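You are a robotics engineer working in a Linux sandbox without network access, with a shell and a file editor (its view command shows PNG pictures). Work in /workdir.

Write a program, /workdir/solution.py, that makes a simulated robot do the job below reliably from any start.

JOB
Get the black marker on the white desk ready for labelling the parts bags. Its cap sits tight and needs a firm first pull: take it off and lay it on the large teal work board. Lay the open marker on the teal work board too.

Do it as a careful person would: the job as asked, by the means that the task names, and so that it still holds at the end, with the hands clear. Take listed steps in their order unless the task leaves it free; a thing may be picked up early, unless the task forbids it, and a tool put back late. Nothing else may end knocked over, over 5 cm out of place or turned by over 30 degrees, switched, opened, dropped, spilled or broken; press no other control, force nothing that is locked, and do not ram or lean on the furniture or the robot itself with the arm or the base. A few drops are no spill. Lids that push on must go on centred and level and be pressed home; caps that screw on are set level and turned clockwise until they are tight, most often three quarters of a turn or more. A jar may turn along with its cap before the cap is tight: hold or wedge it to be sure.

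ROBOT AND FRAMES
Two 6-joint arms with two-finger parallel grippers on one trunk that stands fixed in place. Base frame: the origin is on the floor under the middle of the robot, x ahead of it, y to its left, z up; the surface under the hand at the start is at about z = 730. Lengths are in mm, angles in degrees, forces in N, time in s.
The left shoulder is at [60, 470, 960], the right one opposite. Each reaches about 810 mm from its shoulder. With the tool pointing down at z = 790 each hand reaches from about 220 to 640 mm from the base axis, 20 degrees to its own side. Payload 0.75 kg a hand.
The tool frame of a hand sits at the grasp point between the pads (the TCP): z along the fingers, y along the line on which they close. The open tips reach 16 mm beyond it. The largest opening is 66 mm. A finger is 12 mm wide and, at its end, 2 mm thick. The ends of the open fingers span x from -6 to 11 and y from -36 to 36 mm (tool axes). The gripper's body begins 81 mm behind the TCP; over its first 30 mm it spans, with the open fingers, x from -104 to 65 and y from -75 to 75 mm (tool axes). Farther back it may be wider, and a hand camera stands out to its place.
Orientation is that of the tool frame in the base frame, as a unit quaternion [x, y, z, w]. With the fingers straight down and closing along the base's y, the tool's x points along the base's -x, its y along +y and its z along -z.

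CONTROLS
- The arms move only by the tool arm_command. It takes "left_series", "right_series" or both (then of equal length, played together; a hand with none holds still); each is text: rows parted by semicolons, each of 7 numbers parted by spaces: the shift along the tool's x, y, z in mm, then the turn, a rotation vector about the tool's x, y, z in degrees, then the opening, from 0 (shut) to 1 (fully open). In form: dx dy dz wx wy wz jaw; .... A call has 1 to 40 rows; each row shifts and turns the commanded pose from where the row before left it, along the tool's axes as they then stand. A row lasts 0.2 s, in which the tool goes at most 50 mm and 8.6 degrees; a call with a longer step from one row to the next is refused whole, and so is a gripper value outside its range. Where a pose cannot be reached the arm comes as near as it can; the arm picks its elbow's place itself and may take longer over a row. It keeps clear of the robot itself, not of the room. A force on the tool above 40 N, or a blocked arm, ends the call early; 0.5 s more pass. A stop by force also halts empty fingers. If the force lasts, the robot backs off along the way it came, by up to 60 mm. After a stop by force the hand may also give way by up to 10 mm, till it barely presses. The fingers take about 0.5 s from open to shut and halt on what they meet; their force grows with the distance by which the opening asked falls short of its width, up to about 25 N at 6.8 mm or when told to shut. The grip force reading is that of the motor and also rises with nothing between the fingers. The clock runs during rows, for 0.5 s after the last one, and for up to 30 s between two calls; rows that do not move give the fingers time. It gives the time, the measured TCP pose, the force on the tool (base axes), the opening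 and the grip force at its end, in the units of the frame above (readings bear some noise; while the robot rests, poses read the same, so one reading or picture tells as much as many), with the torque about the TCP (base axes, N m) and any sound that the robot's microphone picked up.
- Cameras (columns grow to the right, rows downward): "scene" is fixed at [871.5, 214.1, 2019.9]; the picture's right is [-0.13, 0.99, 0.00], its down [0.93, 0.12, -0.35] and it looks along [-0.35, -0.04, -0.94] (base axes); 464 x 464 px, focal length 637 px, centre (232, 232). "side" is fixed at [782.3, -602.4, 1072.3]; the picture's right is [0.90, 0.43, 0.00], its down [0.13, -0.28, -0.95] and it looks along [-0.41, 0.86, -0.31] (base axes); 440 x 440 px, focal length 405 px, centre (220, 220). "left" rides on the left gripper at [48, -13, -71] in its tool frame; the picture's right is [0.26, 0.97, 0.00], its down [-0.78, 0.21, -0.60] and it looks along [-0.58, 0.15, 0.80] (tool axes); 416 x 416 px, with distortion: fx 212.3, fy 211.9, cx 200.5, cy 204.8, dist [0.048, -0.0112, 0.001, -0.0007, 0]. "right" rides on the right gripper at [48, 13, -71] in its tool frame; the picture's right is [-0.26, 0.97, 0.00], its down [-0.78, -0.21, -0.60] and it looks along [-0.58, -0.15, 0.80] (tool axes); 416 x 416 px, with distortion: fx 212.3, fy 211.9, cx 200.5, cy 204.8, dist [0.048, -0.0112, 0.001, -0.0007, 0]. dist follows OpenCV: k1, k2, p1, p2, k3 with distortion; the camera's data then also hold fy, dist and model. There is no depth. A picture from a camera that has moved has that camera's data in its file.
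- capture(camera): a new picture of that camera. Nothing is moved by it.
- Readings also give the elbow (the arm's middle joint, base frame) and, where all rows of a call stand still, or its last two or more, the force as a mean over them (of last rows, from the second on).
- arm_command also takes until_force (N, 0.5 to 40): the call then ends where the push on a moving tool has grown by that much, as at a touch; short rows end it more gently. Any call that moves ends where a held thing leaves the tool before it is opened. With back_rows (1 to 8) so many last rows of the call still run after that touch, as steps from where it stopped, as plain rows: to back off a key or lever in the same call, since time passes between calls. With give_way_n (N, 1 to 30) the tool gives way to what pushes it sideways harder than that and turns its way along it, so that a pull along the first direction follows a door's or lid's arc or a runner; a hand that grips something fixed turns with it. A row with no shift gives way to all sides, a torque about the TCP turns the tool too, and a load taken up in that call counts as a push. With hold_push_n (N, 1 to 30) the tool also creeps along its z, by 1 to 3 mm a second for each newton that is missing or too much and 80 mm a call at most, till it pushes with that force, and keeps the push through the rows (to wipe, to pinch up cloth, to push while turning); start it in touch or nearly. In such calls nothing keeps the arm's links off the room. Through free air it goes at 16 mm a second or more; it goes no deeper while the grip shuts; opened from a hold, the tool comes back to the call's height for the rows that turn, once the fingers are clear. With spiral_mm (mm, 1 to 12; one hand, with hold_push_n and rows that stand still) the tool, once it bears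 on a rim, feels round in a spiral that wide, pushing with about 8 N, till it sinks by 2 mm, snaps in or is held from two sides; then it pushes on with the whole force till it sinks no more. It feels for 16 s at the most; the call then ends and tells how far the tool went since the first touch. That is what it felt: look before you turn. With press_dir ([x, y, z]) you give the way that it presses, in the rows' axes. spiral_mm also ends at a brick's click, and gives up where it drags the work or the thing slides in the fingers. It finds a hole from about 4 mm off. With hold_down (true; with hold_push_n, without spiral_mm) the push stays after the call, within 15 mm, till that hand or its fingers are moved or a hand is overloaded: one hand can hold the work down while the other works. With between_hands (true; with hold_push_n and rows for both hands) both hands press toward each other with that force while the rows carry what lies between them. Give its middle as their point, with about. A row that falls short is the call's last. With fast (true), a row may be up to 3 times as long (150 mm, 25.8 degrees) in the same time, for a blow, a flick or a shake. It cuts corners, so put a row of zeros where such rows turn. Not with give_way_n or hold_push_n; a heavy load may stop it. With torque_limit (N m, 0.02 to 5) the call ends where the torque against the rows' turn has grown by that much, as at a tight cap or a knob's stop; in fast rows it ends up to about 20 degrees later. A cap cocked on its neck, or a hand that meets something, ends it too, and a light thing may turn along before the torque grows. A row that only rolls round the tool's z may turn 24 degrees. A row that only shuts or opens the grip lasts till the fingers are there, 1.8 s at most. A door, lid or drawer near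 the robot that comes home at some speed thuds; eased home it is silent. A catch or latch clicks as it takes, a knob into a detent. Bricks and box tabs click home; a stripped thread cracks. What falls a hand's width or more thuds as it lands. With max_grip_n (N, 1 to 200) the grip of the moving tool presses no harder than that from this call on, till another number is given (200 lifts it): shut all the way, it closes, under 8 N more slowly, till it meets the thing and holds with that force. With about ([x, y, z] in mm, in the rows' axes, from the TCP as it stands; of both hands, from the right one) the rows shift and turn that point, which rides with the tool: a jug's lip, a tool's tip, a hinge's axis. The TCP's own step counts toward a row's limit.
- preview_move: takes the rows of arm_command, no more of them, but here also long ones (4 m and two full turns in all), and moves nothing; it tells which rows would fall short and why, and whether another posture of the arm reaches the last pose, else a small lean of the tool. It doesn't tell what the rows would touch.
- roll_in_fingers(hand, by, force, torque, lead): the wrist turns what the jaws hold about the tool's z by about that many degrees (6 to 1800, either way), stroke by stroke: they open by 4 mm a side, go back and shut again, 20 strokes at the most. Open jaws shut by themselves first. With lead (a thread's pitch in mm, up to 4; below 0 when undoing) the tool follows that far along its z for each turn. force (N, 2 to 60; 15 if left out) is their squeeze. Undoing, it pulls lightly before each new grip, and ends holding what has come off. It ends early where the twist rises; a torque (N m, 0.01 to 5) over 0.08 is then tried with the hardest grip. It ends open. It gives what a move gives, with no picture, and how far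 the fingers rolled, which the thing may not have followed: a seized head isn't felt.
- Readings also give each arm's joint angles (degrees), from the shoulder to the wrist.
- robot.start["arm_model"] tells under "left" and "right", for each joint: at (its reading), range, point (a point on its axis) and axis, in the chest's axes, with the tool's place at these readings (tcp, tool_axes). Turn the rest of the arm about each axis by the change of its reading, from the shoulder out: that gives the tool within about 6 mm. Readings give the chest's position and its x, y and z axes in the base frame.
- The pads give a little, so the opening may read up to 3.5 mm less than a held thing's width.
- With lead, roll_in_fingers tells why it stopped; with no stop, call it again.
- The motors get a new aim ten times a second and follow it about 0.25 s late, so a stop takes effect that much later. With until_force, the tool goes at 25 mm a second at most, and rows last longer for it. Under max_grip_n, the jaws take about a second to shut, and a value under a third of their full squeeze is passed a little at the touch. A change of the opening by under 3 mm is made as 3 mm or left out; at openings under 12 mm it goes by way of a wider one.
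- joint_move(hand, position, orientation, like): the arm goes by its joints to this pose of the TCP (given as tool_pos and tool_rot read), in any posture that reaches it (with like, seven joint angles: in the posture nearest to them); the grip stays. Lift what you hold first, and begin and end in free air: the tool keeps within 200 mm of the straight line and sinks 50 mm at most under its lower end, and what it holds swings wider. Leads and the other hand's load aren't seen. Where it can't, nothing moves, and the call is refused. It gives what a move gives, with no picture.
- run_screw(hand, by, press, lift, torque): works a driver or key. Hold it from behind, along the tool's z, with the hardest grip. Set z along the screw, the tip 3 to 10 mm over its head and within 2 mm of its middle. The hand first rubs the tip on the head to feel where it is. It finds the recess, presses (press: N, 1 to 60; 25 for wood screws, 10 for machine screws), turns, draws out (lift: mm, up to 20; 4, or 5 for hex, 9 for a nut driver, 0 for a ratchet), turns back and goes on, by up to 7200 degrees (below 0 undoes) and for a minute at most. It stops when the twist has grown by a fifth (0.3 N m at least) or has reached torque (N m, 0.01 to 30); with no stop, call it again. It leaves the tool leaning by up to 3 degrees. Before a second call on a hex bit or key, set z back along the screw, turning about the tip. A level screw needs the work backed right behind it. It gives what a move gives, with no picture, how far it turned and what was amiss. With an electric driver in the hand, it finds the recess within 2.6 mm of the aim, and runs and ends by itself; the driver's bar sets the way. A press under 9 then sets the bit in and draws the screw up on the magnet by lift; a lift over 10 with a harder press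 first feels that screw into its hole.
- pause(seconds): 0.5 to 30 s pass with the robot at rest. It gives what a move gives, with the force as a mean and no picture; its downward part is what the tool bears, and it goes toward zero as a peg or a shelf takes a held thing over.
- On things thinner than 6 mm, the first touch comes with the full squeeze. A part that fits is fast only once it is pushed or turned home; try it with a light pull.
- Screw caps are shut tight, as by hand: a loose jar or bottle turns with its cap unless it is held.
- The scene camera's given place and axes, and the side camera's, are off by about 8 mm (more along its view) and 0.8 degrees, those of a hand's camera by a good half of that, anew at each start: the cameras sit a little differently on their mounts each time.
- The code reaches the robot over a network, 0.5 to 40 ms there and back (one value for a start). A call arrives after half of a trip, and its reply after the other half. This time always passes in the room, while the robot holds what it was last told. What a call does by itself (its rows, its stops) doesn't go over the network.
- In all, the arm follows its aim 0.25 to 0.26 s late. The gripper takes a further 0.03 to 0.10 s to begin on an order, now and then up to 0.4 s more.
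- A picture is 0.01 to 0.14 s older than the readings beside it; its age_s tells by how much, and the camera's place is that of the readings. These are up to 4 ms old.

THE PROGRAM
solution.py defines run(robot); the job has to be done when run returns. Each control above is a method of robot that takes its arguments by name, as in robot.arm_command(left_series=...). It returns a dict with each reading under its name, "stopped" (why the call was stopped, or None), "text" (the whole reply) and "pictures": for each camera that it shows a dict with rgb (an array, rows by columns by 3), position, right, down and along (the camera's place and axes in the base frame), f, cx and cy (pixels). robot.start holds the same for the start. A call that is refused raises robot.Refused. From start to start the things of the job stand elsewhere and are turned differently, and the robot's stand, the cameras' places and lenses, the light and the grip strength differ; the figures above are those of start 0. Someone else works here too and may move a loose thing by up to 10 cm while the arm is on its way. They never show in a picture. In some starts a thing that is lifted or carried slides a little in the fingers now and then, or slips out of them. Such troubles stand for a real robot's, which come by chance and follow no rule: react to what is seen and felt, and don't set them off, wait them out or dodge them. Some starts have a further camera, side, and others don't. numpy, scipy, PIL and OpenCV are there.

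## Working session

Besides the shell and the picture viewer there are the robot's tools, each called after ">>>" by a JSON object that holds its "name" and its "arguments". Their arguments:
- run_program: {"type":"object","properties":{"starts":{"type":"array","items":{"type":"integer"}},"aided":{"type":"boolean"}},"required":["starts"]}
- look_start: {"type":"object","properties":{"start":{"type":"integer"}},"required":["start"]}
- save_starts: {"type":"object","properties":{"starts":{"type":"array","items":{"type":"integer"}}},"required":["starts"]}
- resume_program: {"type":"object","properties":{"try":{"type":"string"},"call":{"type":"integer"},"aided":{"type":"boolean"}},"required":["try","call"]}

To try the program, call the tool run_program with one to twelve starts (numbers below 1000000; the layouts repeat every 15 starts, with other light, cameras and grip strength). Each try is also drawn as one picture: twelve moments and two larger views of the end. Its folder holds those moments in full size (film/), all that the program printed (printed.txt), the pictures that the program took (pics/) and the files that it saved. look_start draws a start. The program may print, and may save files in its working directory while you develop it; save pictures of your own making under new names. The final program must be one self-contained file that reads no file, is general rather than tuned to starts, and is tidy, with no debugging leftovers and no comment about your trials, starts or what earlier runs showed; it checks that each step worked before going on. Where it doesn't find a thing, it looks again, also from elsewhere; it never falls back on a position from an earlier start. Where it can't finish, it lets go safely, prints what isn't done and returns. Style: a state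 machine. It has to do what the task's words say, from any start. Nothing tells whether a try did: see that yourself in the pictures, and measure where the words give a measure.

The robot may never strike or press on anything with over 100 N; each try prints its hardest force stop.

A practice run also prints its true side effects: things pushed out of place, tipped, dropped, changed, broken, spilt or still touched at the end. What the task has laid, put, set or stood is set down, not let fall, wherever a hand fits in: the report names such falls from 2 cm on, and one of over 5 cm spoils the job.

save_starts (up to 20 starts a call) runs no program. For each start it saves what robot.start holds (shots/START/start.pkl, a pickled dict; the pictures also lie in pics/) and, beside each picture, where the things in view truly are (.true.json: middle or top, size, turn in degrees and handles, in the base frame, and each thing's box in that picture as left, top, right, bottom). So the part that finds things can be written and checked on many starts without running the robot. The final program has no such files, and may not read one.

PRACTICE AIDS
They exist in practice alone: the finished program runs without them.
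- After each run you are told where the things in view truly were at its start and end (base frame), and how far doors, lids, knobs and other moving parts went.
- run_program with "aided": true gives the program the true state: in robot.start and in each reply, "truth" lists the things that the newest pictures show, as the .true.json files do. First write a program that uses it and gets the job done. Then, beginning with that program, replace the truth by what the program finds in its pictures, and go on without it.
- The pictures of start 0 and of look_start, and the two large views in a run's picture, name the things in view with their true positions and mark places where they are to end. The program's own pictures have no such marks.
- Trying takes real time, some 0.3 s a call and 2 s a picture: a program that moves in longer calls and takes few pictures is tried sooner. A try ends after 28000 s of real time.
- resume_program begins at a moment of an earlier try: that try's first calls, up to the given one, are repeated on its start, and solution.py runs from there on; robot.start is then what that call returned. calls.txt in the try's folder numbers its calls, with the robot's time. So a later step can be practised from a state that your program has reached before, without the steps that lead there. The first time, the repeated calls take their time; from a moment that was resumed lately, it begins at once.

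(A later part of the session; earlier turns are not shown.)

>>> {"name": "run_program", "arguments": {"starts": [45,46,47,48,49,50,51,52,53,54,55,56]}}

```text
start 45: the program ran to its end; ended at 120 s after 145 calls; force stops 0; side effects: none; picture: runs/023_start45/film.png
truly, at the start (base frame, mm): black marker middle [391.0, 14.0, 735.0], turned 0.0 degrees; work board middle [617.0, 199.0, 736.0], turned -92.0 degrees; open plastic bag middle [499.0, 345.0, 789.0]; small plastic bag middle [508.0, 245.0, 744.0]; marker cap middle [391.0, 72.0, 736.0], turned 0.0 degrees; small plastic bag middle [513.0, 162.0, 744.0]; remote back cover middle [530.0, -135.0, 742.0], turned 170.0 degrees; car remote middle [537.0, -136.0, 735.0], turned 170.0 degrees; bag of spare parts middle [700.0, 325.0, 772.0]; remote back cover middle [560.0, -225.0, 742.0], turned -170.0 degrees; car remote middle [567.0, -224.0, 735.0], turned -170.0 degrees; remote back cover middle [625.0, -115.0, 742.0], turned 94.0 degrees; new remote shell middle [625.0, -122.0, 735.0], turned 94.0 degrees; plastic job tag middle [632.0, -230.0, 731.0], turned -94.0 degrees; coin cell middle [492.0, -365.0, 736.0], turned -90.0 degrees; coin cell middle [489.0, -395.0, 736.0], turned -90.0 degrees
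truly, at the end (base frame, mm): black marker middle [542.0, 56.0, 747.0], turned -41.0 degrees; work board middle [617.0, 199.0, 736.0], turned -92.0 degrees; open plastic bag middle [499.0, 345.0, 789.0]; small plastic bag middle [508.0, 245.0, 744.0]; coin cell middle [492.0, -365.0, 736.0], turned -90.0 degrees; coin cell middle [489.0, -395.0, 736.0], turned -90.0 degrees; cell tray middle [490.0, -395.0, 733.0], turned 90.0 degrees; coin cell middle [492.0, -425.0, 736.0], turned -90.0 degrees; small plastic bag middle [513.0, 162.0, 744.0]; remote back cover middle [560.0, -225.0, 742.0], turned -170.0 degrees; car remote middle [567.0, -224.0, 735.0], turned -170.0 degrees; remote back cover middle [530.0, -135.0, 742.0], turned 170.0 degrees; marker cap middle [479.0, 84.0, 748.0], turned 29.0 degrees; car remote middle [537.0, -136.0, 735.0], turned 170.0 degrees; signal tester button middle [636.0, -325.0, 755.0], slid to -0.0 (shut 0.0, open 2.0); signal tester middle [630.0, -325.0, 741.0], turned -90.0 degrees
truly, parts that move: signal tester button slides from 0 (shut) to 2 (open) mm: -0 at the start, -0 to -0 on the way, -0 at the end
SURVEY
INSPECT
GRIP_BARREL
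GRIP_CAP
PULL
LAY_CAP
LAY_MARKER
SURVEY
Done: the cap and the open marker lie on the work board.

start 46: the program ran to its end; ended at 113 s after 139 calls; force stops 0; side effects: none; picture: runs/023_start46/film.png
truly, at the start (base frame, mm): black marker middle [391.0, 14.0, 735.0], turned 0.0 degrees; work board middle [637.0, 194.0, 736.0], turned 89.0 degrees; open plastic bag middle [500.0, 355.0, 789.0]; small plastic bag middle [508.0, 248.0, 744.0]; small plastic bag middle [513.0, 165.0, 744.0]; bag of spare parts middle [700.0, 328.0, 772.0]; marker cap middle [391.0, 72.0, 736.0], turned 0.0 degrees; remote back cover middle [530.0, -135.0, 742.0], turned 170.0 degrees; car remote middle [537.0, -136.0, 735.0], turned 170.0 degrees; remote back cover middle [560.0, -225.0, 742.0], turned -170.0 degrees; car remote middle [567.0, -224.0, 735.0], turned -170.0 degrees; remote back cover middle [625.0, -115.0, 742.0], turned 94.0 degrees; tape roll middle [892.0, 292.0, 750.0], turned 90.0 degrees; new remote shell middle [625.0, -122.0, 735.0], turned 94.0 degrees
truly, at the end (base frame, mm): black marker middle [529.0, 47.0, 747.0], turned -35.0 degrees; work board middle [637.0, 194.0, 736.0], turned 89.0 degrees; open plastic bag middle [500.0, 355.0, 789.0]; small plastic bag middle [508.0, 248.0, 744.0]; cell tray middle [490.0, -395.0, 733.0], turned 90.0 degrees; small plastic bag middle [513.0, 165.0, 744.0]; remote back cover middle [560.0, -225.0, 742.0], turned -170.0 degrees; car remote middle [567.0, -224.0, 735.0], turned -170.0 degrees; remote back cover middle [530.0, -135.0, 742.0], turned 170.0 degrees; marker cap middle [490.0, 90.0, 748.0], turned 32.0 degrees; car remote middle [537.0, -136.0, 735.0],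 turned 170.0 degrees; signal tester middle [630.0, -325.0, 741.0], turned -90.0 degrees; plastic job tag middle [632.0, -230.0, 731.0], turned -94.0 degrees; remote back cover middle [625.0, -115.0, 742.0], turned 94.0 degrees; new remote shell middle [625.0, -122.0, 735.0], turned 94.0 degrees; bag of spare parts middle [700.0, 328.0, 772.0]
SURVEY
INSPECT
GRIP_BARREL
GRIP_CAP
PULL
LAY_CAP
LAY_MARKER
SURVEY
Done: the cap and the open marker lie on the work board.

start 47: the program ran to its end; ended at 118 s after 140 calls; force stops 0; side effects: none; picture: runs/023_start47/film.png
truly, at the start (base frame, mm): black marker middle [391.0, 14.0, 735.0], turned 0.0 degrees; work board middle [613.0, 196.0, 736.0], turned -90.0 degrees; open plastic bag middle [500.0, 355.0, 789.0]; small plastic bag middle [508.0, 248.0, 744.0]; small plastic bag middle [513.0, 165.0, 744.0]; bag of spare parts middle [701.0, 328.0, 771.0]; marker cap middle [391.0, 72.0, 736.0], turned 0.0 degrees; remote back cover middle [530.0, -135.0, 742.0], turned 170.0 degrees; car remote middle [537.0, -136.0, 735.0], turned 170.0 degrees; remote back cover middle [560.0, -225.0, 742.0], turned -170.0 degrees; car remote middle [567.0, -224.0, 735.0], turned -170.0 degrees; remote back cover middle [625.0, -115.0, 742.0], turned 94.0 degrees; new remote shell middle [625.0, -122.0, 735.0], turned 94.0 degrees; plastic job tag middle [632.0, -230.0, 731.0], turned -94.0 degrees; cell tray middle [490.0, -395.0, 733.0], turned 90.0 degrees
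truly, at the end (base frame, mm): black marker middle [526.0, 53.0, 747.0], turned -40.0 degrees; work board middle [613.0, 196.0, 736.0], turned -90.0 degrees; open plastic bag middle [500.0, 355.0, 789.0]; small plastic bag middle [508.0, 248.0, 744.0]; cell tray middle [490.0, -395.0, 733.0], turned 90.0 degrees; small plastic bag middle [513.0, 165.0, 744.0]; remote back cover middle [560.0, -225.0, 742.0], turned -170.0 degrees; car remote middle [567.0, -224.0, 735.0], turned -170.0 degrees; remote back cover middle [530.0, -135.0, 742.0], turned 170.0 degrees; marker cap middle [476.0, 78.0, 748.0], turned 29.0 degrees; car remote middle [537.0, -136.0, 735.0], turned 170.0 degrees; signal tester button middle [636.0, -325.0, 755.0], slid to -0.0 (shut 0.0, open 2.0); signal tester middle [630.0, -325.0, 741.0], turned -90.0 degrees; plastic job tag middle [632.0, -230.0, 731.0], turned -94.0 degrees; remote back cover middle [625.0, -115.0, 742.0], turned 94.0 degrees; new remote shell middle [625.0, -122.0, 735.0], turned 94.0 degrees
truly, parts that move: signal tester button slides from 0 (shut) to 2 (open) mm: -0 at the start, -0 to -0 on the way, -0 at the end
SURVEY
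INSPECT
GRIP_BARREL
GRIP_CAP
PULL
LAY_CAP
LAY_MARKER
SURVEY
Done: the cap and the open marker lie on the work board.

start 48: the program ran to its end; ended at 125 s after 148 calls; force stops 0; side effects: none; picture: runs/023_start48/film.png
truly, at the start (base frame, mm): black marker middle [441.0, -36.0, 735.0], turned 0.0 degrees; work board middle [668.0, 136.0, 736.0], turned 94.0 degrees; marker cap middle [441.0, 22.0, 736.0], turned 0.0 degrees; remote back cover middle [580.0, -185.0, 742.0], turned 170.0 degrees; car remote middle [587.0, -186.0, 735.0], turned 170.0 degrees; open plastic bag middle [550.0, 305.0, 789.0]; small plastic bag middle [558.0, 198.0, 744.0]; small plastic bag middle [563.0, 115.0, 744.0]; remote back cover middle [610.0, -275.0, 742.0], turned -170.0 degrees; car remote middle [617.0, -274.0, 735.0], turned -170.0 degrees; remote back cover middle [675.0, -165.0, 742.0], turned 94.0 degrees; new remote shell middle [675.0, -172.0, 735.0], turned 94.0 degrees; coin cell middle [542.0, -415.0, 736.0], turned -90.0 degrees; plastic job tag middle [682.0, -280.0, 731.0], turned -94.0 degrees; coin cell middle [539.0, -445.0, 736.0], turned -90.0 degrees; cell tray middle [540.0, -445.0, 733.0], turned 90.0 degrees
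truly, at the end (base frame, mm): black marker middle [569.0, -2.0, 747.0], turned -20.0 degrees; work board middle [672.0, 138.0, 736.0], turned 94.0 degrees; open plastic bag middle [554.0, 307.0, 789.0]; small plastic bag middle [562.0, 200.0, 744.0]; coin cell middle [542.0, -415.0, 736.0], turned -90.0 degrees; coin cell middle [539.0, -445.0, 736.0], turned -90.0 degrees; cell tray middle [540.0, -445.0, 733.0], turned 90.0 degrees; remote back cover middle [580.0, -185.0, 742.0], turned 170.0 degrees; car remote middle [587.0, -186.0, 735.0], turned 170.0 degrees; remote back cover middle [610.0, -275.0, 742.0], turned -170.0 degrees; car remote middle [617.0, -274.0, 735.0], turned -170.0 degrees; small plastic bag middle [568.0, 117.0, 744.0]; marker cap middle [533.0, 47.0, 748.0], turned 30.0 degrees; plastic job tag middle [682.0, -280.0, 731.0], turned -94.0 degrees; signal tester button middle [686.0, -375.0, 755.0], slid to -0.0 (shut 0.0, open 2.0); signal tester middle [680.0, -375.0, 741.0], turned -90.0 degrees
truly, parts that move: signal tester button slides from 0 (shut) to 2 (open) mm: -0 at the start, -0 to -0 on the way, -0 at the end
SURVEY
INSPECT
GRIP_BARREL
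GRIP_CAP
PULL
LAY_CAP
LAY_MARKER
SURVEY
Done: the cap and the open marker lie on the work board.

start 49: the program ran to its end; ended at 137 s after 168 calls; force stops 0; side effects: none; picture: runs/023_start49/film.png
truly, at the start (base frame, mm): black marker middle [441.0, 14.0, 735.0], turned 0.0 degrees; work board middle [688.0, 178.0, 736.0], turned 89.0 degrees; open plastic bag middle [550.0, 355.0, 789.0]; small plastic bag middle [558.0, 248.0, 744.0]; small plastic bag middle [563.0, 165.0, 744.0]; marker cap middle [441.0, 72.0, 736.0], turned 0.0 degrees; remote back cover middle [580.0, -135.0, 742.0], turned 170.0 degrees; car remote middle [587.0, -136.0, 735.0], turned 170.0 degrees; bag of spare parts middle [750.0, 328.0, 772.0]; remote back cover middle [610.0, -225.0, 742.0], turned -170.0 degrees; car remote middle [617.0, -224.0, 735.0], turned -170.0 degrees; remote back cover middle [675.0, -115.0, 742.0], turned 94.0 degrees; new remote shell middle [675.0, -122.0, 735.0], turned 94.0 degrees; coin cell middle [542.0, -365.0, 736.0], turned -90.0 degrees; plastic job tag middle [682.0, -230.0, 731.0], turned -94.0 degrees; coin cell middle [539.0, -395.0, 736.0], turned -90.0 degrees
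truly, at the end (base frame, mm): black marker middle [568.0, 56.0, 747.0], turned -24.0 degrees; work board middle [688.0, 178.0, 736.0], turned 89.0 degrees; open plastic bag middle [550.0, 355.0, 789.0]; coin cell middle [542.0, -365.0, 736.0], turned -90.0 degrees; small plastic bag middle [558.0, 248.0, 744.0]; coin cell middle [539.0, -395.0, 736.0], turned -90.0 degrees; cell tray middle [540.0, -395.0, 733.0], turned 90.0 degrees; coin cell middle [542.0, -425.0, 736.0], turned -90.0 degrees; small plastic bag middle [563.0, 165.0, 744.0]; remote back cover middle [610.0, -225.0, 742.0], turned -170.0 degrees; marker cap middle [542.0, 87.0, 748.0], turned 26.0 degrees; remote back cover middle [580.0, -135.0, 742.0], turned 170.0 degrees; car remote middle [617.0, -224.0, 735.0], turned -170.0 degrees; car remote middle [587.0, -136.0, 735.0], turned 170.0 degrees; signal tester button middle [686.0, -325.0, 755.0], slid to -0.0 (shut 0.0, open 2.0); signal tester middle [680.0, -325.0, 741.0], turned -90.0 degrees
truly, parts that move: signal tester button slides from 0 (shut) to 2 (open) mm: -0 at the start, -0 to -0 on the way, -0 at the end
SURVEY
INSPECT
GRIP_BARREL
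GRIP_CAP
PULL
LAY_CAP
LAY_MARKER
SURVEY
Done: the cap and the open marker lie on the work board.

start 50: the program ran to its end; ended at 119 s after 144 calls; force stops 0; side effects: none; picture: runs/023_start50/film.png
truly, at the start (base frame, mm): black marker middle [391.0, 64.0, 735.0], turned 0.0 degrees; work board middle [638.0, 228.0, 736.0], turned 89.0 degrees; open plastic bag middle [500.0, 405.0, 789.0]; small plastic bag middle [508.0, 298.0, 744.0]; small plastic bag middle [513.0, 215.0, 744.0]; marker cap middle [391.0, 122.0, 736.0], turned 0.0 degrees; remote back cover middle [530.0, -85.0, 742.0], turned 170.0 degrees; bag of spare parts middle [700.0, 378.0, 772.0]; car remote middle [537.0, -86.0, 735.0], turned 170.0 degrees; remote back cover middle [560.0, -175.0, 742.0], turned -170.0 degrees; car remote middle [567.0, -174.0, 735.0], turned -170.0 degrees; remote back cover middle [625.0, -65.0, 742.0], turned 94.0 degrees; new remote shell middle [625.0, -72.0, 735.0], turned 94.0 degrees; plastic job tag middle [632.0, -180.0, 731.0], turned -94.0 degrees; cell tray middle [490.0, -345.0, 733.0], turned 90.0 degrees; coin cell middle [492.0, -375.0, 736.0], turned -90.0 degrees
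truly, at the end (base frame, mm): black marker middle [522.0, 82.0, 747.0], turned -30.0 degrees; work board middle [643.0, 226.0, 736.0], turned 90.0 degrees; coin cell middle [492.0, -315.0, 736.0], turned -90.0 degrees; open plastic bag middle [502.0, 403.0, 789.0]; cell tray middle [490.0, -345.0, 733.0], turned 90.0 degrees; small plastic bag middle [511.0, 296.0, 744.0]; small plastic bag middle [516.0, 213.0, 744.0]; marker cap middle [490.0, 142.0, 748.0], turned 31.0 degrees; remote back cover middle [560.0, -175.0, 742.0], turned -170.0 degrees; car remote middle [567.0, -174.0, 735.0], turned -170.0 degrees; remote back cover middle [530.0, -85.0, 742.0], turned 170.0 degrees; remote shell middle [557.0, -469.0, 741.0], turned 176.0 degrees; car remote middle [537.0, -86.0, 735.0], turned 170.0 degrees; signal tester middle [630.0, -275.0, 741.0], turned -90.0 degrees; plastic job tag middle [632.0, -180.0, 731.0], turned -94.0 degrees; bag of spare parts middle [702.0, 378.0, 772.0]
truly, parts that move: signal tester button slides from 0 (shut) to 2 (open) mm: -0 at the start, -0 to -0 on the way, -0 at the end
SURVEY
INSPECT
GRIP_BARREL
GRIP_CAP
PULL
LAY_CAP
LAY_MARKER
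SURVEY
Done: the cap and the open marker lie on the work board.

start 51: the program ran to its end; ended at 117 s after 138 calls; force stops 0; side effects: none; picture: runs/023_start51/film.png
truly, at the start (base frame, mm): black marker middle [391.0, 14.0, 735.0], turned 0.0 degrees; work board middle [638.0, 178.0, 736.0], turned 89.0 degrees; open plastic bag middle [500.0, 355.0, 789.0]; small plastic bag middle [508.0, 248.0, 744.0]; small plastic bag middle [513.0, 165.0, 744.0]; marker cap middle [391.0, 73.0, 736.0], turned 0.0 degrees; remote back cover middle [530.0, -135.0, 742.0], turned 170.0 degrees; bag of spare parts middle [700.0, 328.0, 772.0]; car remote middle [537.0, -136.0, 735.0], turned 170.0 degrees; remote back cover middle [560.0, -225.0, 742.0], turned -170.0 degrees; car remote middle [567.0, -224.0, 735.0], turned -170.0 degrees; remote back cover middle [625.0, -115.0, 742.0], turned 94.0 degrees; new remote shell middle [626.0, -122.0, 735.0], turned 94.0 degrees; coin cell middle [492.0, -365.0, 736.0], turned -90.0 degrees; plastic job tag middle [632.0, -230.0, 731.0], turned -94.0 degrees; coin cell middle [489.0, -395.0, 736.0], turned -90.0 degrees
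truly, at the end (base frame, mm): black marker middle [516.0, 43.0, 747.0], turned -25.0 degrees; work board middle [638.0, 178.0, 736.0], turned 89.0 degrees; open plastic bag middle [500.0, 355.0, 789.0]; coin cell middle [492.0, -365.0, 736.0], turned -90.0 degrees; small plastic bag middle [508.0, 248.0, 744.0]; coin cell middle [489.0, -395.0, 736.0], turned -90.0 degrees; cell tray middle [490.0, -395.0, 733.0], turned 90.0 degrees; coin cell middle [492.0, -425.0, 736.0], turned -90.0 degrees; small plastic bag middle [513.0, 165.0, 744.0]; remote back cover middle [560.0, -225.0, 742.0], turned -170.0 degrees; car remote middle [567.0, -224.0, 735.0], turned -170.0 degrees; marker cap middle [490.0, 100.0, 748.0], turned 33.0 degrees; remote back cover middle [530.0, -135.0, 742.0], turned 170.0 degrees; car remote middle [537.0, -136.0, 735.0], turned 170.0 degrees; signal tester button middle [636.0, -325.0, 755.0], slid to -0.0 (shut 0.0, open 2.0); signal tester middle [630.0, -325.0, 741.0], turned -90.0 degrees
truly, parts that move: signal tester button slides from 0 (shut) to 2 (open) mm: -0 at the start, -0 to -0 on the way, -0 at the end
SURVEY
INSPECT
GRIP_BARREL
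GRIP_CAP
PULL
LAY_CAP
LAY_MARKER
SURVEY
Done: the cap and the open marker lie on the work board.

start 52: the program ran to its end; ended at 124 s after 154 calls; force stops 0; side effects: none; picture: runs/023_start52/film.png
truly, at the start (base frame, mm): black marker middle [441.0, 14.0, 735.0], turned 0.0 degrees; work board middle [688.0, 178.0, 736.0], turned 89.0 degrees; open plastic bag middle [550.0, 355.0, 789.0]; small plastic bag middle [558.0, 248.0, 744.0]; small plastic bag middle [563.0, 165.0, 744.0]; marker cap middle [441.0, 72.0, 736.0], turned 0.0 degrees; remote back cover middle [580.0, -135.0, 742.0], turned 170.0 degrees; car remote middle [587.0, -136.0, 735.0], turned 170.0 degrees; remote back cover middle [610.0, -225.0, 742.0], turned -170.0 degrees; bag of spare parts middle [750.0, 328.0, 772.0]; car remote middle [617.0, -224.0, 735.0], turned -170.0 degrees; remote back cover middle [675.0, -115.0, 742.0], turned 94.0 degrees; new remote shell middle [675.0, -122.0, 735.0], turned 94.0 degrees; cell tray middle [540.0, -395.0, 733.0], turned 90.0 degrees; plastic job tag middle [682.0, -230.0, 731.0], turned -94.0 degrees
truly, at the end (base frame, mm): black marker middle [575.0, 44.0, 747.0], turned -25.0 degrees; work board middle [688.0, 178.0, 736.0], turned 89.0 degrees; open plastic bag middle [550.0, 355.0, 789.0]; small plastic bag middle [558.0, 248.0, 744.0]; cell tray middle [540.0, -395.0, 733.0], turned 90.0 degrees; small plastic bag middle [563.0, 165.0, 744.0]; marker cap middle [535.0, 88.0, 748.0], turned 33.0 degrees; remote back cover middle [610.0, -225.0, 742.0], turned -170.0 degrees; remote back cover middle [580.0, -135.0, 742.0], turned 170.0 degrees; car remote middle [617.0, -224.0, 735.0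], turned -170.0 degrees; car remote middle [587.0, -136.0, 735.0], turned 170.0 degrees; signal tester middle [680.0, -325.0, 741.0], turned -90.0 degrees; plastic job tag middle [682.0, -230.0, 731.0], turned -94.0 degrees; remote back cover middle [675.0, -115.0, 742.0], turned 94.0 degrees; new remote shell middle [675.0, -122.0, 735.0], turned 94.0 degrees; plastic job tag middle [729.0, -218.0, 731.0], turned -87.0 degrees
truly, parts that move: signal tester button slides from 0 (shut) to 2 (open) mm: -0 at the start, -0 to -0 on the way, -0 at the end
SURVEY
INSPECT
GRIP_BARREL
GRIP_CAP
PULL
LAY_CAP
LAY_MARKER
SURVEY
Done: the cap and the open marker lie on the work board.

start 53: the program ran to its end; ended at 117 s after 143 calls; force stops 0; side effects: none; picture: runs/023_start53/film.png
truly, at the start (base frame, mm): black marker middle [391.0, 64.0, 735.0], turned 0.0 degrees; work board middle [638.0, 228.0, 736.0], turned 89.0 degrees; open plastic bag middle [500.0, 405.0, 789.0]; small plastic bag middle [508.0, 298.0, 744.0]; marker cap middle [391.0, 122.0, 736.0], turned 0.0 degrees; small plastic bag middle [513.0, 215.0, 744.0]; remote back cover middle [530.0, -85.0, 742.0], turned 170.0 degrees; car remote middle [537.0, -86.0, 735.0], turned 170.0 degrees; remote back cover middle [560.0, -175.0, 742.0], turned -170.0 degrees; car remote middle [567.0, -174.0, 735.0], turned -170.0 degrees; bag of spare parts middle [700.0, 378.0, 772.0]; remote back cover middle [625.0, -65.0, 742.0], turned 94.0 degrees; new remote shell middle [625.0, -72.0, 735.0], turned 94.0 degrees; cell tray middle [490.0, -345.0, 733.0], turned 90.0 degrees; plastic job tag middle [632.0, -180.0, 731.0], turned -94.0 degrees; coin cell middle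 [492.0, -375.0, 736.0], turned -90.0 degrees
truly, at the end (base frame, mm): black marker middle [519.0, 95.0, 747.0], turned -29.0 degrees; work board middle [639.0, 228.0, 736.0], turned 89.0 degrees; open plastic bag middle [500.0, 405.0, 789.0]; small plastic bag middle [508.0, 298.0, 744.0]; cell tray middle [490.0, -345.0, 733.0], turned 90.0 degrees; small plastic bag middle [514.0, 215.0, 744.0]; marker cap middle [489.0, 133.0, 748.0], turned 27.0 degrees; remote back cover middle [560.0, -175.0, 742.0], turned -170.0 degrees; car remote middle [567.0, -174.0, 735.0], turned -170.0 degrees; remote back cover middle [530.0, -85.0, 742.0], turned 170.0 degrees; car remote middle [537.0, -86.0, 735.0], turned 170.0 degrees; signal tester middle [630.0, -275.0, 741.0], turned -90.0 degrees; plastic job tag middle [632.0, -180.0, 731.0], turned -94.0 degrees; bag of spare parts middle [701.0, 378.0, 772.0]; remote back cover middle [625.0, -65.0, 742.0], turned 94.0 degrees; new remote shell middle [625.0, -72.0, 735.0], turned 94.0 degrees
truly, parts that move: signal tester button slides from 0 (shut) to 2 (open) mm: -0 at the start, -0 to -0 on the way, -0 at the end
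SURVEY
INSPECT
GRIP_BARREL
GRIP_CAP
PULL
LAY_CAP
LAY_MARKER
SURVEY
Done: the cap and the open marker lie on the work board.

start 54: the program ran to its end; ended at 128 s after 156 calls; force stops 0; side effects: none; picture: runs/023_start54/film.png
truly, at the start (base frame, mm): black marker middle [391.0, 14.0, 735.0], turned 0.0 degrees; work board middle [638.0, 178.0, 736.0], turned 89.0 degrees; marker cap middle [391.0, 72.0, 736.0], turned 0.0 degrees; open plastic bag middle [500.0, 355.0, 789.0]; small plastic bag middle [508.0, 248.0, 744.0]; small plastic bag middle [513.0, 165.0, 744.0]; remote back cover middle [530.0, -135.0, 742.0], turned 170.0 degrees; car remote middle [537.0, -136.0, 735.0], turned 170.0 degrees; remote back cover middle [560.0, -225.0, 742.0], turned -170.0 degrees; car remote middle [567.0, -224.0, 735.0], turned -170.0 degrees; remote back cover middle [625.0, -115.0, 742.0], turned 94.0 degrees; new remote shell middle [625.0, -122.0, 735.0], turned 94.0 degrees; bag of spare parts middle [700.0, 328.0, 772.0]; coin cell middle [492.0, -365.0, 736.0], turned -90.0 degrees; plastic job tag middle [632.0, -230.0, 731.0], turned -94.0 degrees; coin cell middle [489.0, -395.0, 736.0], turned -90.0 degrees
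truly, at the end (base frame, mm): black marker middle [514.0, 35.0, 747.0], turned -29.0 degrees; work board middle [638.0, 178.0, 736.0], turned 89.0 degrees; open plastic bag middle [500.0, 355.0, 789.0]; small plastic bag middle [508.0, 248.0, 744.0]; coin cell middle [492.0, -365.0, 736.0], turned -90.0 degrees; coin cell middle [489.0, -395.0, 736.0], turned -90.0 degrees; cell tray middle [490.0, -395.0, 733.0], turned 90.0 degrees; coin cell middle [492.0, -425.0, 736.0], turned -90.0 degrees; small plastic bag middle [513.0, 165.0, 744.0]; remote back cover middle [560.0, -225.0, 742.0], turned -170.0 degrees; car remote middle [567.0, -224.0, 735.0], turned -170.0 degrees; remote back cover middle [530.0, -135.0, 742.0], turned 170.0 degrees; car remote middle [537.0, -136.0, 735.0], turned 170.0 degrees; marker cap middle [490.0, 83.0, 748.0], turned 28.0 degrees; signal tester button middle [636.0, -325.0, 755.0], slid to -0.0 (shut 0.0, open 2.0); signal tester middle [630.0, -325.0, 741.0], turned -90.0 degrees
truly, parts that move: signal tester button slides from 0 (shut) to 2 (open) mm: -0 at the start, -0 to -0 on the way, -0 at the end
SURVEY
INSPECT
GRIP_BARREL
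GRIP_CAP
PULL
LAY_CAP
LAY_MARKER
SURVEY
Done: the cap and the open marker lie on the work board.

start 55: the program ran to its end; ended at 116 s after 144 calls; force stops 0; side effects: none; picture: runs/023_start55/film.png
truly, at the start (base frame, mm): black marker middle [391.0, 64.0, 735.0], turned 0.0 degrees; work board middle [638.0, 228.0, 736.0], turned 89.0 degrees; remote back cover middle [530.0, -85.0, 742.0], turned 170.0 degrees; car remote middle [537.0, -86.0, 735.0], turned 170.0 degrees; open plastic bag middle [500.0, 405.0, 789.0]; remote back cover middle [560.0, -175.0, 742.0], turned -170.0 degrees; car remote middle [567.0, -174.0, 735.0], turned -170.0 degrees; small plastic bag middle [508.0, 298.0, 744.0]; remote back cover middle [625.0, -65.0, 742.0], turned 94.0 degrees; marker cap middle [391.0, 123.0, 736.0], turned 0.0 degrees; new remote shell middle [626.0, -72.0, 735.0], turned 94.0 degrees; small plastic bag middle [513.0, 215.0, 744.0]; coin cell middle [492.0, -315.0, 736.0], turned -90.0 degrees; plastic job tag middle [632.0, -180.0, 731.0], turned -94.0 degrees; coin cell middle [489.0, -345.0, 736.0], turned -90.0 degrees; cell tray middle [490.0, -345.0, 733.0], turned 90.0 degrees
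truly, at the end (base frame, mm): black marker middle [521.0, 98.0, 747.0], turned -30.0 degrees; work board middle [638.0, 228.0, 736.0], turned 89.0 degrees; open plastic bag middle [500.0, 405.0, 789.0]; coin cell middle [492.0, -315.0, 736.0], turned -90.0 degrees; coin cell middle [489.0, -345.0, 736.0], turned -90.0 degrees; small plastic bag middle [508.0, 298.0, 744.0]; cell tray middle [490.0, -345.0, 733.0], turned 90.0 degrees; coin cell middle [492.0, -375.0, 736.0], turned -90.0 degrees; small plastic bag middle [513.0, 215.0, 744.0]; marker cap middle [497.0, 148.0, 748.0], turned 28.0 degrees; remote back cover middle [560.0, -175.0, 742.0], turned -170.0 degrees; car remote middle [567.0, -174.0, 735.0], turned -170.0 degrees; remote back cover middle [530.0, -85.0, 742.0], turned 170.0 degrees; car remote middle [537.0, -86.0, 735.0], turned 170.0 degrees; remote shell middle [557.0, -469.0, 741.0], turned 176.0 degrees; cell tester middle [615.0, -365.0, 742.0], turned -90.0 degrees
truly, parts that move: signal tester button slides from 0 (shut) to 2 (open) mm: -0 at the start, -0 to -0 on the way, -0 at the end
SURVEY
INSPECT
GRIP_BARREL
GRIP_CAP
PULL
LAY_CAP
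LAY_MARKER
SURVEY
Done: the cap and the open marker lie on the work board.

start 56: the program ran to its end; ended at 117 s after 147 calls; force stops 0; side effects: none; picture: runs/023_start56/film.png
truly, at the start (base frame, mm): black marker middle [391.0, 14.0, 735.0], turned 0.0 degrees; work board middle [638.0, 178.0, 736.0], turned 89.0 degrees; open plastic bag middle [500.0, 355.0, 789.0]; small plastic bag middle [508.0, 248.0, 744.0]; marker cap middle [391.0, 73.0, 736.0], turned 0.0 degrees; small plastic bag middle [513.0, 165.0, 744.0]; remote back cover middle [530.0, -135.0, 742.0], turned 170.0 degrees; car remote middle [537.0, -136.0, 735.0], turned 170.0 degrees; remote back cover middle [560.0, -225.0, 742.0], turned -170.0 degrees; car remote middle [567.0, -224.0, 735.0], turned -170.0 degrees; remote back cover middle [625.0, -115.0, 742.0], turned 94.0 degrees; new remote shell middle [626.0, -122.0, 735.0], turned 94.0 degrees; coin cell middle [492.0, -365.0, 736.0], turned -90.0 degrees; bag of spare parts middle [700.0, 328.0, 772.0]; coin cell middle [489.0, -395.0, 736.0], turned -90.0 degrees; cell tray middle [490.0, -395.0, 733.0], turned 90.0 degrees
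truly, at the end (base frame, mm): black marker middle [522.0, 46.0, 747.0], turned -24.0 degrees; work board middle [639.0, 178.0, 736.0], turned 89.0 degrees; open plastic bag middle [500.0, 355.0, 789.0]; small plastic bag middle [508.0, 248.0, 744.0]; coin cell middle [492.0, -365.0, 736.0], turned -90.0 degrees; coin cell middle [489.0, -395.0, 736.0], turned -90.0 degrees; cell tray middle [490.0, -395.0, 733.0], turned 90.0 degrees; coin cell middle [492.0, -425.0, 736.0], turned -90.0 degrees; small plastic bag middle [513.0, 164.0, 744.0]; remote back cover middle [560.0, -225.0, 742.0], turned -170.0 degrees; car remote middle [567.0, -224.0, 735.0], turned -170.0 degrees; remote back cover middle [530.0, -135.0, 742.0], turned 170.0 degrees; marker cap middle [491.0, 80.0, 748.0], turned 28.0 degrees; car remote middle [537.0, -136.0, 735.0], turned 170.0 degrees; signal tester button middle [636.0, -325.0, 755.0], slid to -0.0 (shut 0.0, open 2.0); signal tester middle [630.0, -325.0, 741.0], turned -90.0 degrees
truly, parts that move: signal tester button slides from 0 (shut) to 2 (open) mm: -0 at the start, -0 to -0 on the way, -0 at the end
SURVEY
INSPECT
GRIP_BARREL
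GRIP_CAP
PULL
LAY_CAP
LAY_MARKER
SURVEY
Done: the cap and the open marker lie on the work board.
```

```bash
cd /workdir && cmp solution.py dev/candidate1.py && echo same && wc -l solution.py && grep -n -i -E "open\(|truth|imwrite|debug|start ?[0-9]|trial" solution.py; ls runs | tail -15; ls runs/023_start50
```

```text
same
1191 solution.py
020_start15
021_start32
022_start15
023_start45
023_start46
023_start47
023_start48
023_start49
023_start50
023_start51
023_start52
023_start53
023_start54
023_start55
023_start56
calls.txt
film
film.png
pics
printed.txt
solution.py
```

```bash
cd /workdir && sed -n 1,420p solution.py
```

```text
"""Uncap the black marker, then lay the cap and the open marker on the teal work board.

One hand pins the barrel and the other the cap, both leaning apart so that each hand camera looks
straight down at its fingertips. The arms are soft and their readings are off by millimetres, so
hands are steered by their own cameras and heights are found by touch. The job is a state machine
(class Job); whatever fails leads back to setting things down and looking again.

Lengths are in mm and angles in degrees. A heading is a level direction, 0 ahead and 90 to the left.
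"""
from dataclasses import dataclass, replace
from enum import Enum, auto

import cv2
import numpy as np
from scipy.spatial.transform import Rotation

UP = np.array([0.0, 0.0, 1.0])

DESK_Z = 730.0
BOARD_Z = DESK_Z + 12.0
AXIS_HEIGHT = 5.5           # of a lying marker or cap

# The gripper, in its tool frame. The toe is the fingertips' lowest corner when the hand leans.
TOE = np.array([-1.0, 0.0, 16.0])
TIP_WIDTH = 9.6
TIP_THICKNESS = 2.9
FINGER_LOWER_EDGE = np.array([-0.185, 0.0, -1.0])
FINGER_OUTER_EDGE = np.array([0.218, 0.384, -1.0])
MAX_OPENING = 66.0


@dataclass(frozen=True)
class Shape:
    name: str
    length: float
    flare: float            # the front end's width over the middle's


CAPPED_MARKER = Shape("marker", 137.0, 1.15)
OPEN_MARKER = Shape("marker", 125.0, 0.6)
CAP = Shape("cap", 30.0, 1.0)


class Setback(Exception):
    """A step did not work."""


def unit(heading):
    return np.array([np.cos(np.radians(heading)), np.sin(np.radians(heading))])


def heading_of(vector):
    return float(np.degrees(np.arctan2(vector[1], vector[0])))


def wrap(angle):
    return (angle + 180.0) % 360.0 - 180.0


def ramp(value, low, high):
    return np.clip((value - low) / (high - low), 0.0, 1.0)


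def morph(image, operation, diameter):
    disc = cv2.getStructuringElement(cv2.MORPH_ELLIPSE, (diameter, diameter))
    return cv2.morphologyEx(image.astype(np.uint8), operation, disc) > 0


# ---------------------------------------------------------------------------------- seeing

def tealness(colour):
    """How much bluer than red a white-balanced colour is: desk 0, bags 0.1, board over 0.24."""
    return (colour[..., 2] - colour[..., 0]) / (colour[..., 2] + colour[..., 0] + 0.05)


class Grid:
    """Level points about a centre; the first index runs along a heading, the second to its left."""

    def __init__(self, centre, half_length, half_width, step, heading=0.0):
        self.centre, self.step = np.asarray(centre, float), step
        self.axes = np.array([unit(heading), unit(heading + 90)])
        self.along = np.arange(-round(half_length / step), round(half_length / step) + 1) * step
        self.across = np.arange(-round(half_width / step), round(half_width / step) + 1) * step
        local = np.stack(np.meshgrid(self.along, self.across, indexing="ij"), -1)
        self.xy = self.centre + local @ self.axes

    def moved(self, shift):
        return Grid(self.centre + shift, self.along[-1], self.across[-1], self.step, heading_of(self.axes[0]))

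    def read(self, image, xy):
        """The image's values at these places, with its border carried on outward."""
        local = (np.asarray(xy) - self.centre) @ self.axes.T
        index = np.rint((local - [self.along[0], self.across[0]]) / self.step).astype(int)
        index = np.clip(index, 0, np.array(image.shape[:2]) - 1)
        return image[index[..., 0], index[..., 1]]


class View:
    """A picture with its camera model."""

    def __init__(self, picture):
        self.rgb = np.asarray(picture["rgb"], np.float32)
        self.origin = np.array(picture["position"], float)
        self.axes = np.column_stack([picture["right"], picture["down"], picture["along"]])
        self.focal = np.array([picture["f"], picture.get("fy", picture["f"])])
        self.middle = np.array([picture["cx"], picture["cy"]])
        self.dist = np.asarray(picture.get("dist", np.zeros(5)), float)
        self.clear = np.ones(self.rgb.shape[:2], np.float32)
        self.white = self._desk_colour()

    def _desk_colour(self):
        pixels = self.rgb[::4, ::4].reshape(-1, 3)
        pale = pixels[(tealness(pixels) < 0.08) & (pixels.min(1) > 100)]
        if len(pale) < 0.03 * len(pixels):
            return np.full(3, 230.0, np.float32)
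        return np.median(pale[pale[:, 1] >= np.median(pale[:, 1])], 0)

    def project(self, points):
        ray = (points - self.origin) @ self.axes
        depth = np.maximum(ray[..., 2], 0.4 * np.hypot(ray[..., 0], ray[..., 1]) + 1e-6)
        x, y = ray[..., 0] / depth, ray[..., 1] / depth
        k1, k2, p1, p2, k3 = self.dist
        r2 = x * x + y * y
        gain = 1 + r2 * (k1 + r2 * (k2 + r2 * k3))
        bent = np.stack([x * gain + 2 * p1 * x * y + p2 * (r2 + 2 * x * x),
                         y * gain + 2 * p2 * x * y + p1 * (r2 + 2 * y * y)], -1)
        return bent * self.focal + self.middle

    def sample(self, xy, z):
        """White-balanced colours at these places on the level z, and which of them are in sight."""
        pixel = self.project(np.dstack([xy, np.full(xy.shape[:2], z)])).astype(np.float32)
        colour = cv2.remap(self.rgb, pixel, None, cv2.INTER_LINEAR) / self.white
        return colour, cv2.remap(self.clear, pixel, None, cv2.INTER_LINEAR) > 0.99

    def shifted(self, xy, z, new_z):
        """Where the line of sight through a place on one level meets another level."""
        return self.origin[:2] + (xy - self.origin[:2]) * (new_z - self.origin[2]) / (z - self.origin[2])

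    def outline(self, points):
        return cv2.convexHull(np.rint(self.project(points)).astype(np.int32))

    def hide(self, points):
        """Mark the outline of these points as blocking the view."""
        outline = self.outline(points)
        cv2.fillConvexPoly(self.clear, outline, 0.0)
        cv2.polylines(self.clear, [outline], True, 0.0, 7)


def finger_edges(side, opening, reach):
    """The three outline edges of one finger as (start, end) in the tool frame."""
    toe = TOE + [0, side * opening / 2, 0]
    upper = toe + [TIP_WIDTH, 0, 0]
    outer = upper + [0, side * TIP_THICKNESS, 0]
    return np.array([(upper, toe), (toe, toe + reach * FINGER_LOWER_EDGE),
                     (outer, outer + reach * FINGER_OUTER_EDGE * [1, side, 1])])


def camera_offset(view, position, axes, opening):
    """How far a hand camera sits from its given place (tool axes), from its view of the fingers.

    Returns the offset and the quality of the fit, from 0 to 1."""
    shade = np.log(cv2.GaussianBlur(view.rgb, (0, 0), 1.2).max(2) + 10)
    slope = np.dstack([cv2.Sobel(shade, -1, 1, 0), cv2.Sobel(shade, -1, 0, 1)]) / 8
    points, normals = [], []
    for side in (-1, 1):
        edges = position + finger_edges(side, opening, 26.0) @ axes.T
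        inside = view.project(edges).mean((0, 1))
        for start, end in edges:
            line = start + np.linspace(0.15, 0.85, 8)[:, None] * (end - start)
            first, last = view.project(line[[0, -1]])
            normal = unit(heading_of(last - first) + 90)
            points.extend(line)
            normals.extend([normal * np.sign((first - inside) @ normal)] * len(line))
    best, quality = np.zeros(3), 0.0
    for span, step in ((14.0, 1.0), (1.0, 0.25)):
        ticks = np.arange(-span, span + step / 2, step)
        offsets = best + np.stack(np.meshgrid(ticks, ticks, ticks), -1).reshape(-1, 3)
        pixel = view.project(np.array(points) - (offsets @ axes.T)[:, None]).astype(np.float32)
        outward = (cv2.remap(slope, pixel, None, cv2.INTER_LINEAR) * np.array(normals)).sum(-1)
        fit = np.tanh(outward / 0.12).mean(1)
        best, quality = offsets[fit.argmax()], float(fit.max())
    return best, quality


@dataclass
class Rod:
    """A thin black thing lying level: the marker, with or without its cap, or the cap."""
    ends: np.ndarray        # two places
    free: tuple             # whether each end is seen to end there
    end_widths: tuple
    width: float
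    quality: float

    @property
    def centre(self):
        return self.ends.mean(0)

    @property
    def length(self):
        return float(np.linalg.norm(self.ends[1] - self.ends[0]))

    @property
    def heading(self):
        return heading_of(self.ends[1] - self.ends[0])

    def flipped(self):
        return Rod(self.ends[::-1], self.free[::-1], self.end_widths[::-1], self.width, self.quality)

    def facing(self, heading):
        return self if abs(wrap(self.heading - heading)) <= 90 else self.flipped()

    def distance(self, xy):
        way = unit(self.heading)
        along = np.clip((xy - self.ends[0]) @ way, 0, self.length)
        return np.linalg.norm(xy - self.ends[0] - along[..., None] * way, axis=-1)


def blackness(view, grid, z):
    """How far each grid point is covered by something thin and black, its colour, and sight.

    On the desk that is what is darker than its ground; on the board, where shadows are as dark,
    it is what is less teal."""
    colour, seen = view.sample(grid.xy, z)
    kernel = np.ones((int(24 / grid.step) | 1,) * 2, np.uint8)

    def ground(image):
        spread = cv2.dilate(np.where(seen, image, 0).astype(np.float32), kernel)
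        return cv2.erode(np.where(seen, spread, 9).astype(np.float32), kernel)

    smooth = cv2.GaussianBlur(colour, (0, 0), 1.0 / grid.step)
    teal = tealness(smooth)
    darker = ramp(1 - colour.max(2) / (ground(smooth.max(2)) + 1e-3), 0.1, 0.6)
    teal_ground = ground(teal)
    on_board = ramp(teal_ground, 0.16, 0.24)
    greyer = ramp(1 - teal / np.maximum(teal_ground, 0.1), 0.15, 0.65)
    green = (smooth[..., 1] - smooth[..., [0, 2]].mean(2)) / (smooth[..., 1] + 0.1)
    on_desk = darker * (1 - ramp(green, 0.06, 0.12))
    cover = on_board * greyer + (1 - on_board) * on_desk
    return (cover * seen).astype(np.float32), colour, seen


def trace_rod(view, z, seed, heading, rough=False):
    """Follow a black stripe from a point on it to both of its ends.

    A rough heading is first bettered on short stretches of the stripe."""
    rod = None
    for limit in (14.0, 40.0, 170.0, 170.0) if rough else (170.0, 170.0):
        grid = Grid(seed, limit + 10, 24, 0.5, heading)
        cover, colour, seen = blackness(view, grid, z)
        cover = cv2.blur(cover, (1, 3))
        band = abs(grid.across) <= 10
        inner, across = cover[:, band], grid.across[band]
        solid = (inner[:, abs(across) <= 4].max(1) > 0.5) & (abs(grid.along) <= limit)
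        solid = cv2.morphologyEx(solid.astype(np.uint8)[:, None], cv2.MORPH_CLOSE, np.ones((5, 1)))[:, 0]
        middle = len(solid) // 2
        if not solid[middle]:
            return None
        first = middle - int(np.argmin(solid[middle::-1])) + 1
        last = middle + int(np.argmin(solid[middle:])) - 1
        span = slice(first, last + 1)
        filled = np.minimum(np.maximum.accumulate(inner[span], 1),
                            np.maximum.accumulate(inner[span, ::-1], 1)[:, ::-1])
        widths = filled.sum(1) * grid.step
        centres = filled @ across / np.maximum(filled.sum(1), 1e-3)
        along = grid.along[span]
        clean = (filled[:, [0, -1]].max(1) < 0.35) & seen[span][:, abs(grid.across) <= 8].all(1) & (widths > 5)
        if clean.sum() * grid.step < 12:
            return None
        good = clean
        for _ in range(3):
            slope, offset = np.polyfit(along[good], centres[good], 1)
            miss = abs(centres - offset - slope * along)
            good = clean & (miss <= max(0.8, np.median(miss[clean])))
        ends = np.array([seed + np.array([a, offset + slope * a]) @ grid.axes for a in along[[0, -1]]])
        core = abs(grid.across) <= 3
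        shade = np.median(colour[span, core].max(2))
        bare = (colour.max(2) > 1.3 * shade) | (tealness(colour) > 0.17)
        beyond = [slice(max(first - 14, 0), first - 4), slice(last + 5, last + 15)]
        free = tuple(bool(seen[part, core].all() and bare[part, core].mean() > 0.45) for part in beyond)
        near_ends = [(gap > 2) & (gap < 13) for gap in (along - along[0], along[-1] - along)]
        quality = float(np.mean(clean & (miss < 1.6))) if shade < 0.5 else 0.0
        rod = Rod(ends, free, tuple(float(widths[part].mean()) for part in near_ends),
                  float(np.median(widths[clean])), quality)
        seed, heading = rod.centre, rod.heading
    return rod


def find_rods(view, z, centre, radius):
    """All straight black rods of about a marker's width within a radius of a place."""
    grid = Grid(centre, radius + 20, radius + 20, 2.0)
    cover = blackness(view, Grid(centre, radius + 20, radius + 20, 1.0), z)[0]
    cover = cv2.resize(cover, grid.xy.shape[1::-1], interpolation=cv2.INTER_AREA)
    patch = Grid((0, 0), 20, 20, grid.step).xy
    headings = np.arange(0, 180, 7.5)
    scores = []
    for heading in headings:
        along, across = patch @ unit(heading), patch @ unit(heading + 90)
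        core, left, right = (
            cv2.filter2D(cover, -1, (mask / mask.sum()).astype(np.float32))
            for mask in (ramp(abs(across - shift), 4, 2) * ramp(abs(along), 14, 12) for shift in (0, 12, -12)))
        scores.append(core - np.maximum(left, right))
    score, turn = np.max(scores, 0), np.argmax(scores, 0)
    score[np.linalg.norm(grid.xy - centre, axis=-1) > radius] = 0
    rods = []
    for _ in range(40):
        peak = np.unravel_index(score.argmax(), score.shape)
        if score[peak] < 0.45:
            break
        score[np.linalg.norm(grid.xy - grid.xy[peak], axis=-1) < 14] = 0
        rod = trace_rod(view, z, grid.xy[peak], headings[turn[peak]], rough=True)
        if rod and rod.quality > 0.55 and 7 < rod.width < 18:
            score[rod.distance(grid.xy) < 10] = 0
            if all(other.distance(rod.centre) > 6 for other in rods):
                rods.append(rod)
    return rods


# ---------------------------------------------------------------------------------- moving

LEAN = 35.0                 # of a working hand from upright, fingers toward its heading
SEARCH_HEIGHT = 160.0       # toe heights over a surface
LOOK_HEIGHT = 110.0
AIM_HEIGHT = 26.0
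CARRY_HEIGHT = 20.0
CARRY_TILT = 4.0            # more lean while carrying keeps the far end of the thing up
PARK = {"left": ((330.0, 290.0, 880.0), -90.0), "right": ((330.0, -290.0, 880.0), 90.0)}
PARK_LEAN = 15.0
NARROW_OPENING = 32.0
SNUG_OPENING = 18.0
HOLDING_RANGE = (5.5, 16.0)
SHOULDER_PLAY = 36.0        # the most that friction swallows of a change of height
DESCENT_FRICTION = (6.5, 12.0)      # the range of what a sinking arm reads as support
FEEL_STEP = 3.0
LANDING_CREEP = 3.0         # how far a toe slides outward as it settles on a surface
LOWEST_TOE = DESK_Z - 22
STILL = np.zeros(3)


def tool_axes(heading, lean):
    """The tool's axes (columns) when it leans toward a heading with its camera on top."""
    angles = np.stack(np.broadcast_arrays(heading, 180.0 - lean, 180.0), -1)
    return Rotation.from_euler("ZYZ", angles, degrees=True).as_matrix()


class Kinematics:
    """One arm's geometry; every method takes many postures at once."""
    SHOULDER, ELBOW, FOREARM, WRIST, ROLL = 1, 3, 4, 5, 6

    def __init__(self, model, chest, chest_axes):
        to_base = np.array(chest_axes, float)
        self.home = np.array(model["at"], float)
        self.low, self.high = np.array(model["range"], float).T
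        self.moving = self.high > self.low
        self.points = chest + np.array(model["point"]) @ to_base
        self.hinges = np.array(model["axis"]) @ to_base
        self.tcp = chest + np.array(model["tcp"]) @ to_base
        self.axes = Rotation.from_matrix((np.array(model["tool_axes"]) @ to_base).T).as_matrix()

    def forward(self, joints):
        """TCP, tool axes, and each joint's point and hinge."""
        turn, shift = np.tile(np.eye(3), (len(joints), 1, 1)), np.zeros((len(joints), 3))
        points, hinges = [], []
        for point, hinge, angles in zip(self.points, self.hinges, np.radians(joints - self.home).T):
            points.append(turn @ point + shift)
            hinges.append(turn @ hinge)
            turn = turn @ Rotation.from_rotvec(np.outer(angles, hinge)).as_matrix()
            shift = points[-1] - turn @ point
        return turn @ self.tcp + shift, turn @ self.axes, np.stack(points, 1), np.stack(hinges, 1)

    def solve(self, toes, axes):
        """Joint angles for these toe poses, and which are well within the arm's ranges."""
        toes = np.atleast_2d(toes)
        axes = np.broadcast_to(axes, (len(toes), 3, 3))
        wanted = toes - axes @ TOE
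        joints = np.tile(self.home, (len(toes), 1))
        for _ in range(16):
            tcp, now, points, hinges = self.forward(joints)
            twist = Rotation.from_matrix(axes @ now.transpose(0, 2, 1)).as_rotvec()
            error = np.hstack([(wanted - tcp) / 200, twist])
            rates = np.dstack([np.cross(hinges, tcp[:, None] - points) / 200, hinges])[:, self.moving]
            damped = rates @ rates.transpose(0, 2, 1) + 2e-3 * np.eye(self.moving.sum())
            step = np.linalg.solve(damped, rates @ error[..., None])[..., 0]
            joints[:, self.moving] += np.degrees(step / np.maximum(1, abs(step).max(1, keepdims=True) / 0.6))
            joints[:, self.ELBOW] = np.clip(joints[:, self.ELBOW], 10, 170)
        flipped = joints[:, self.WRIST] < 0
        joints[flipped, self.WRIST] *= -1
        joints[np.ix_(flipped, [self.FOREARM, self.ROLL])] += 180
        joints = wrap(joints)
        room = np.minimum(joints - self.low, self.high - joints)[:, self.moving].min(1)
        return joints, (abs(error).max(1) < 0.01) & (room > 3) & (joints[:, self.WRIST] > 12)


class Rig:
    """The robot's latest readings, and moves of one or both arms."""

    def __init__(self, robot):
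        self.robot = robot
        self.readings = dict(robot.start)
        self.arms = {side: Arm(self, side) for side in ("left", "right")}

    def other(self, arm):
        return self.arms["left" if arm.side == "right" else "right"]

    def capture(self, camera):
        return View(self.robot.capture(camera=camera)["pictures"][camera])

    def follow(self, paths):
        """Play paths of (TCP, axes), one per arm and equally long, as steps from the present pose."""
        series = {arm.side + "_series": arm.rows(path) for arm, path in paths.items()}
        count = len(next(iter(series.values())))
        for first in range(0, count, 40):
            reply = self.robot.arm_command(**{name: "; ".join(rows[first:first + 40]) for name, rows in series.items()})
            self.readings.update(reply)
            for arm in self.arms.values():
                arm.check_hold()
            if reply["stopped"]:
                raise Setback(reply["stopped"])

    def move(self, moves, pace=12.0):
        """Give each arm's toe a (shift, rotation vector), at so many mm a row."""
```

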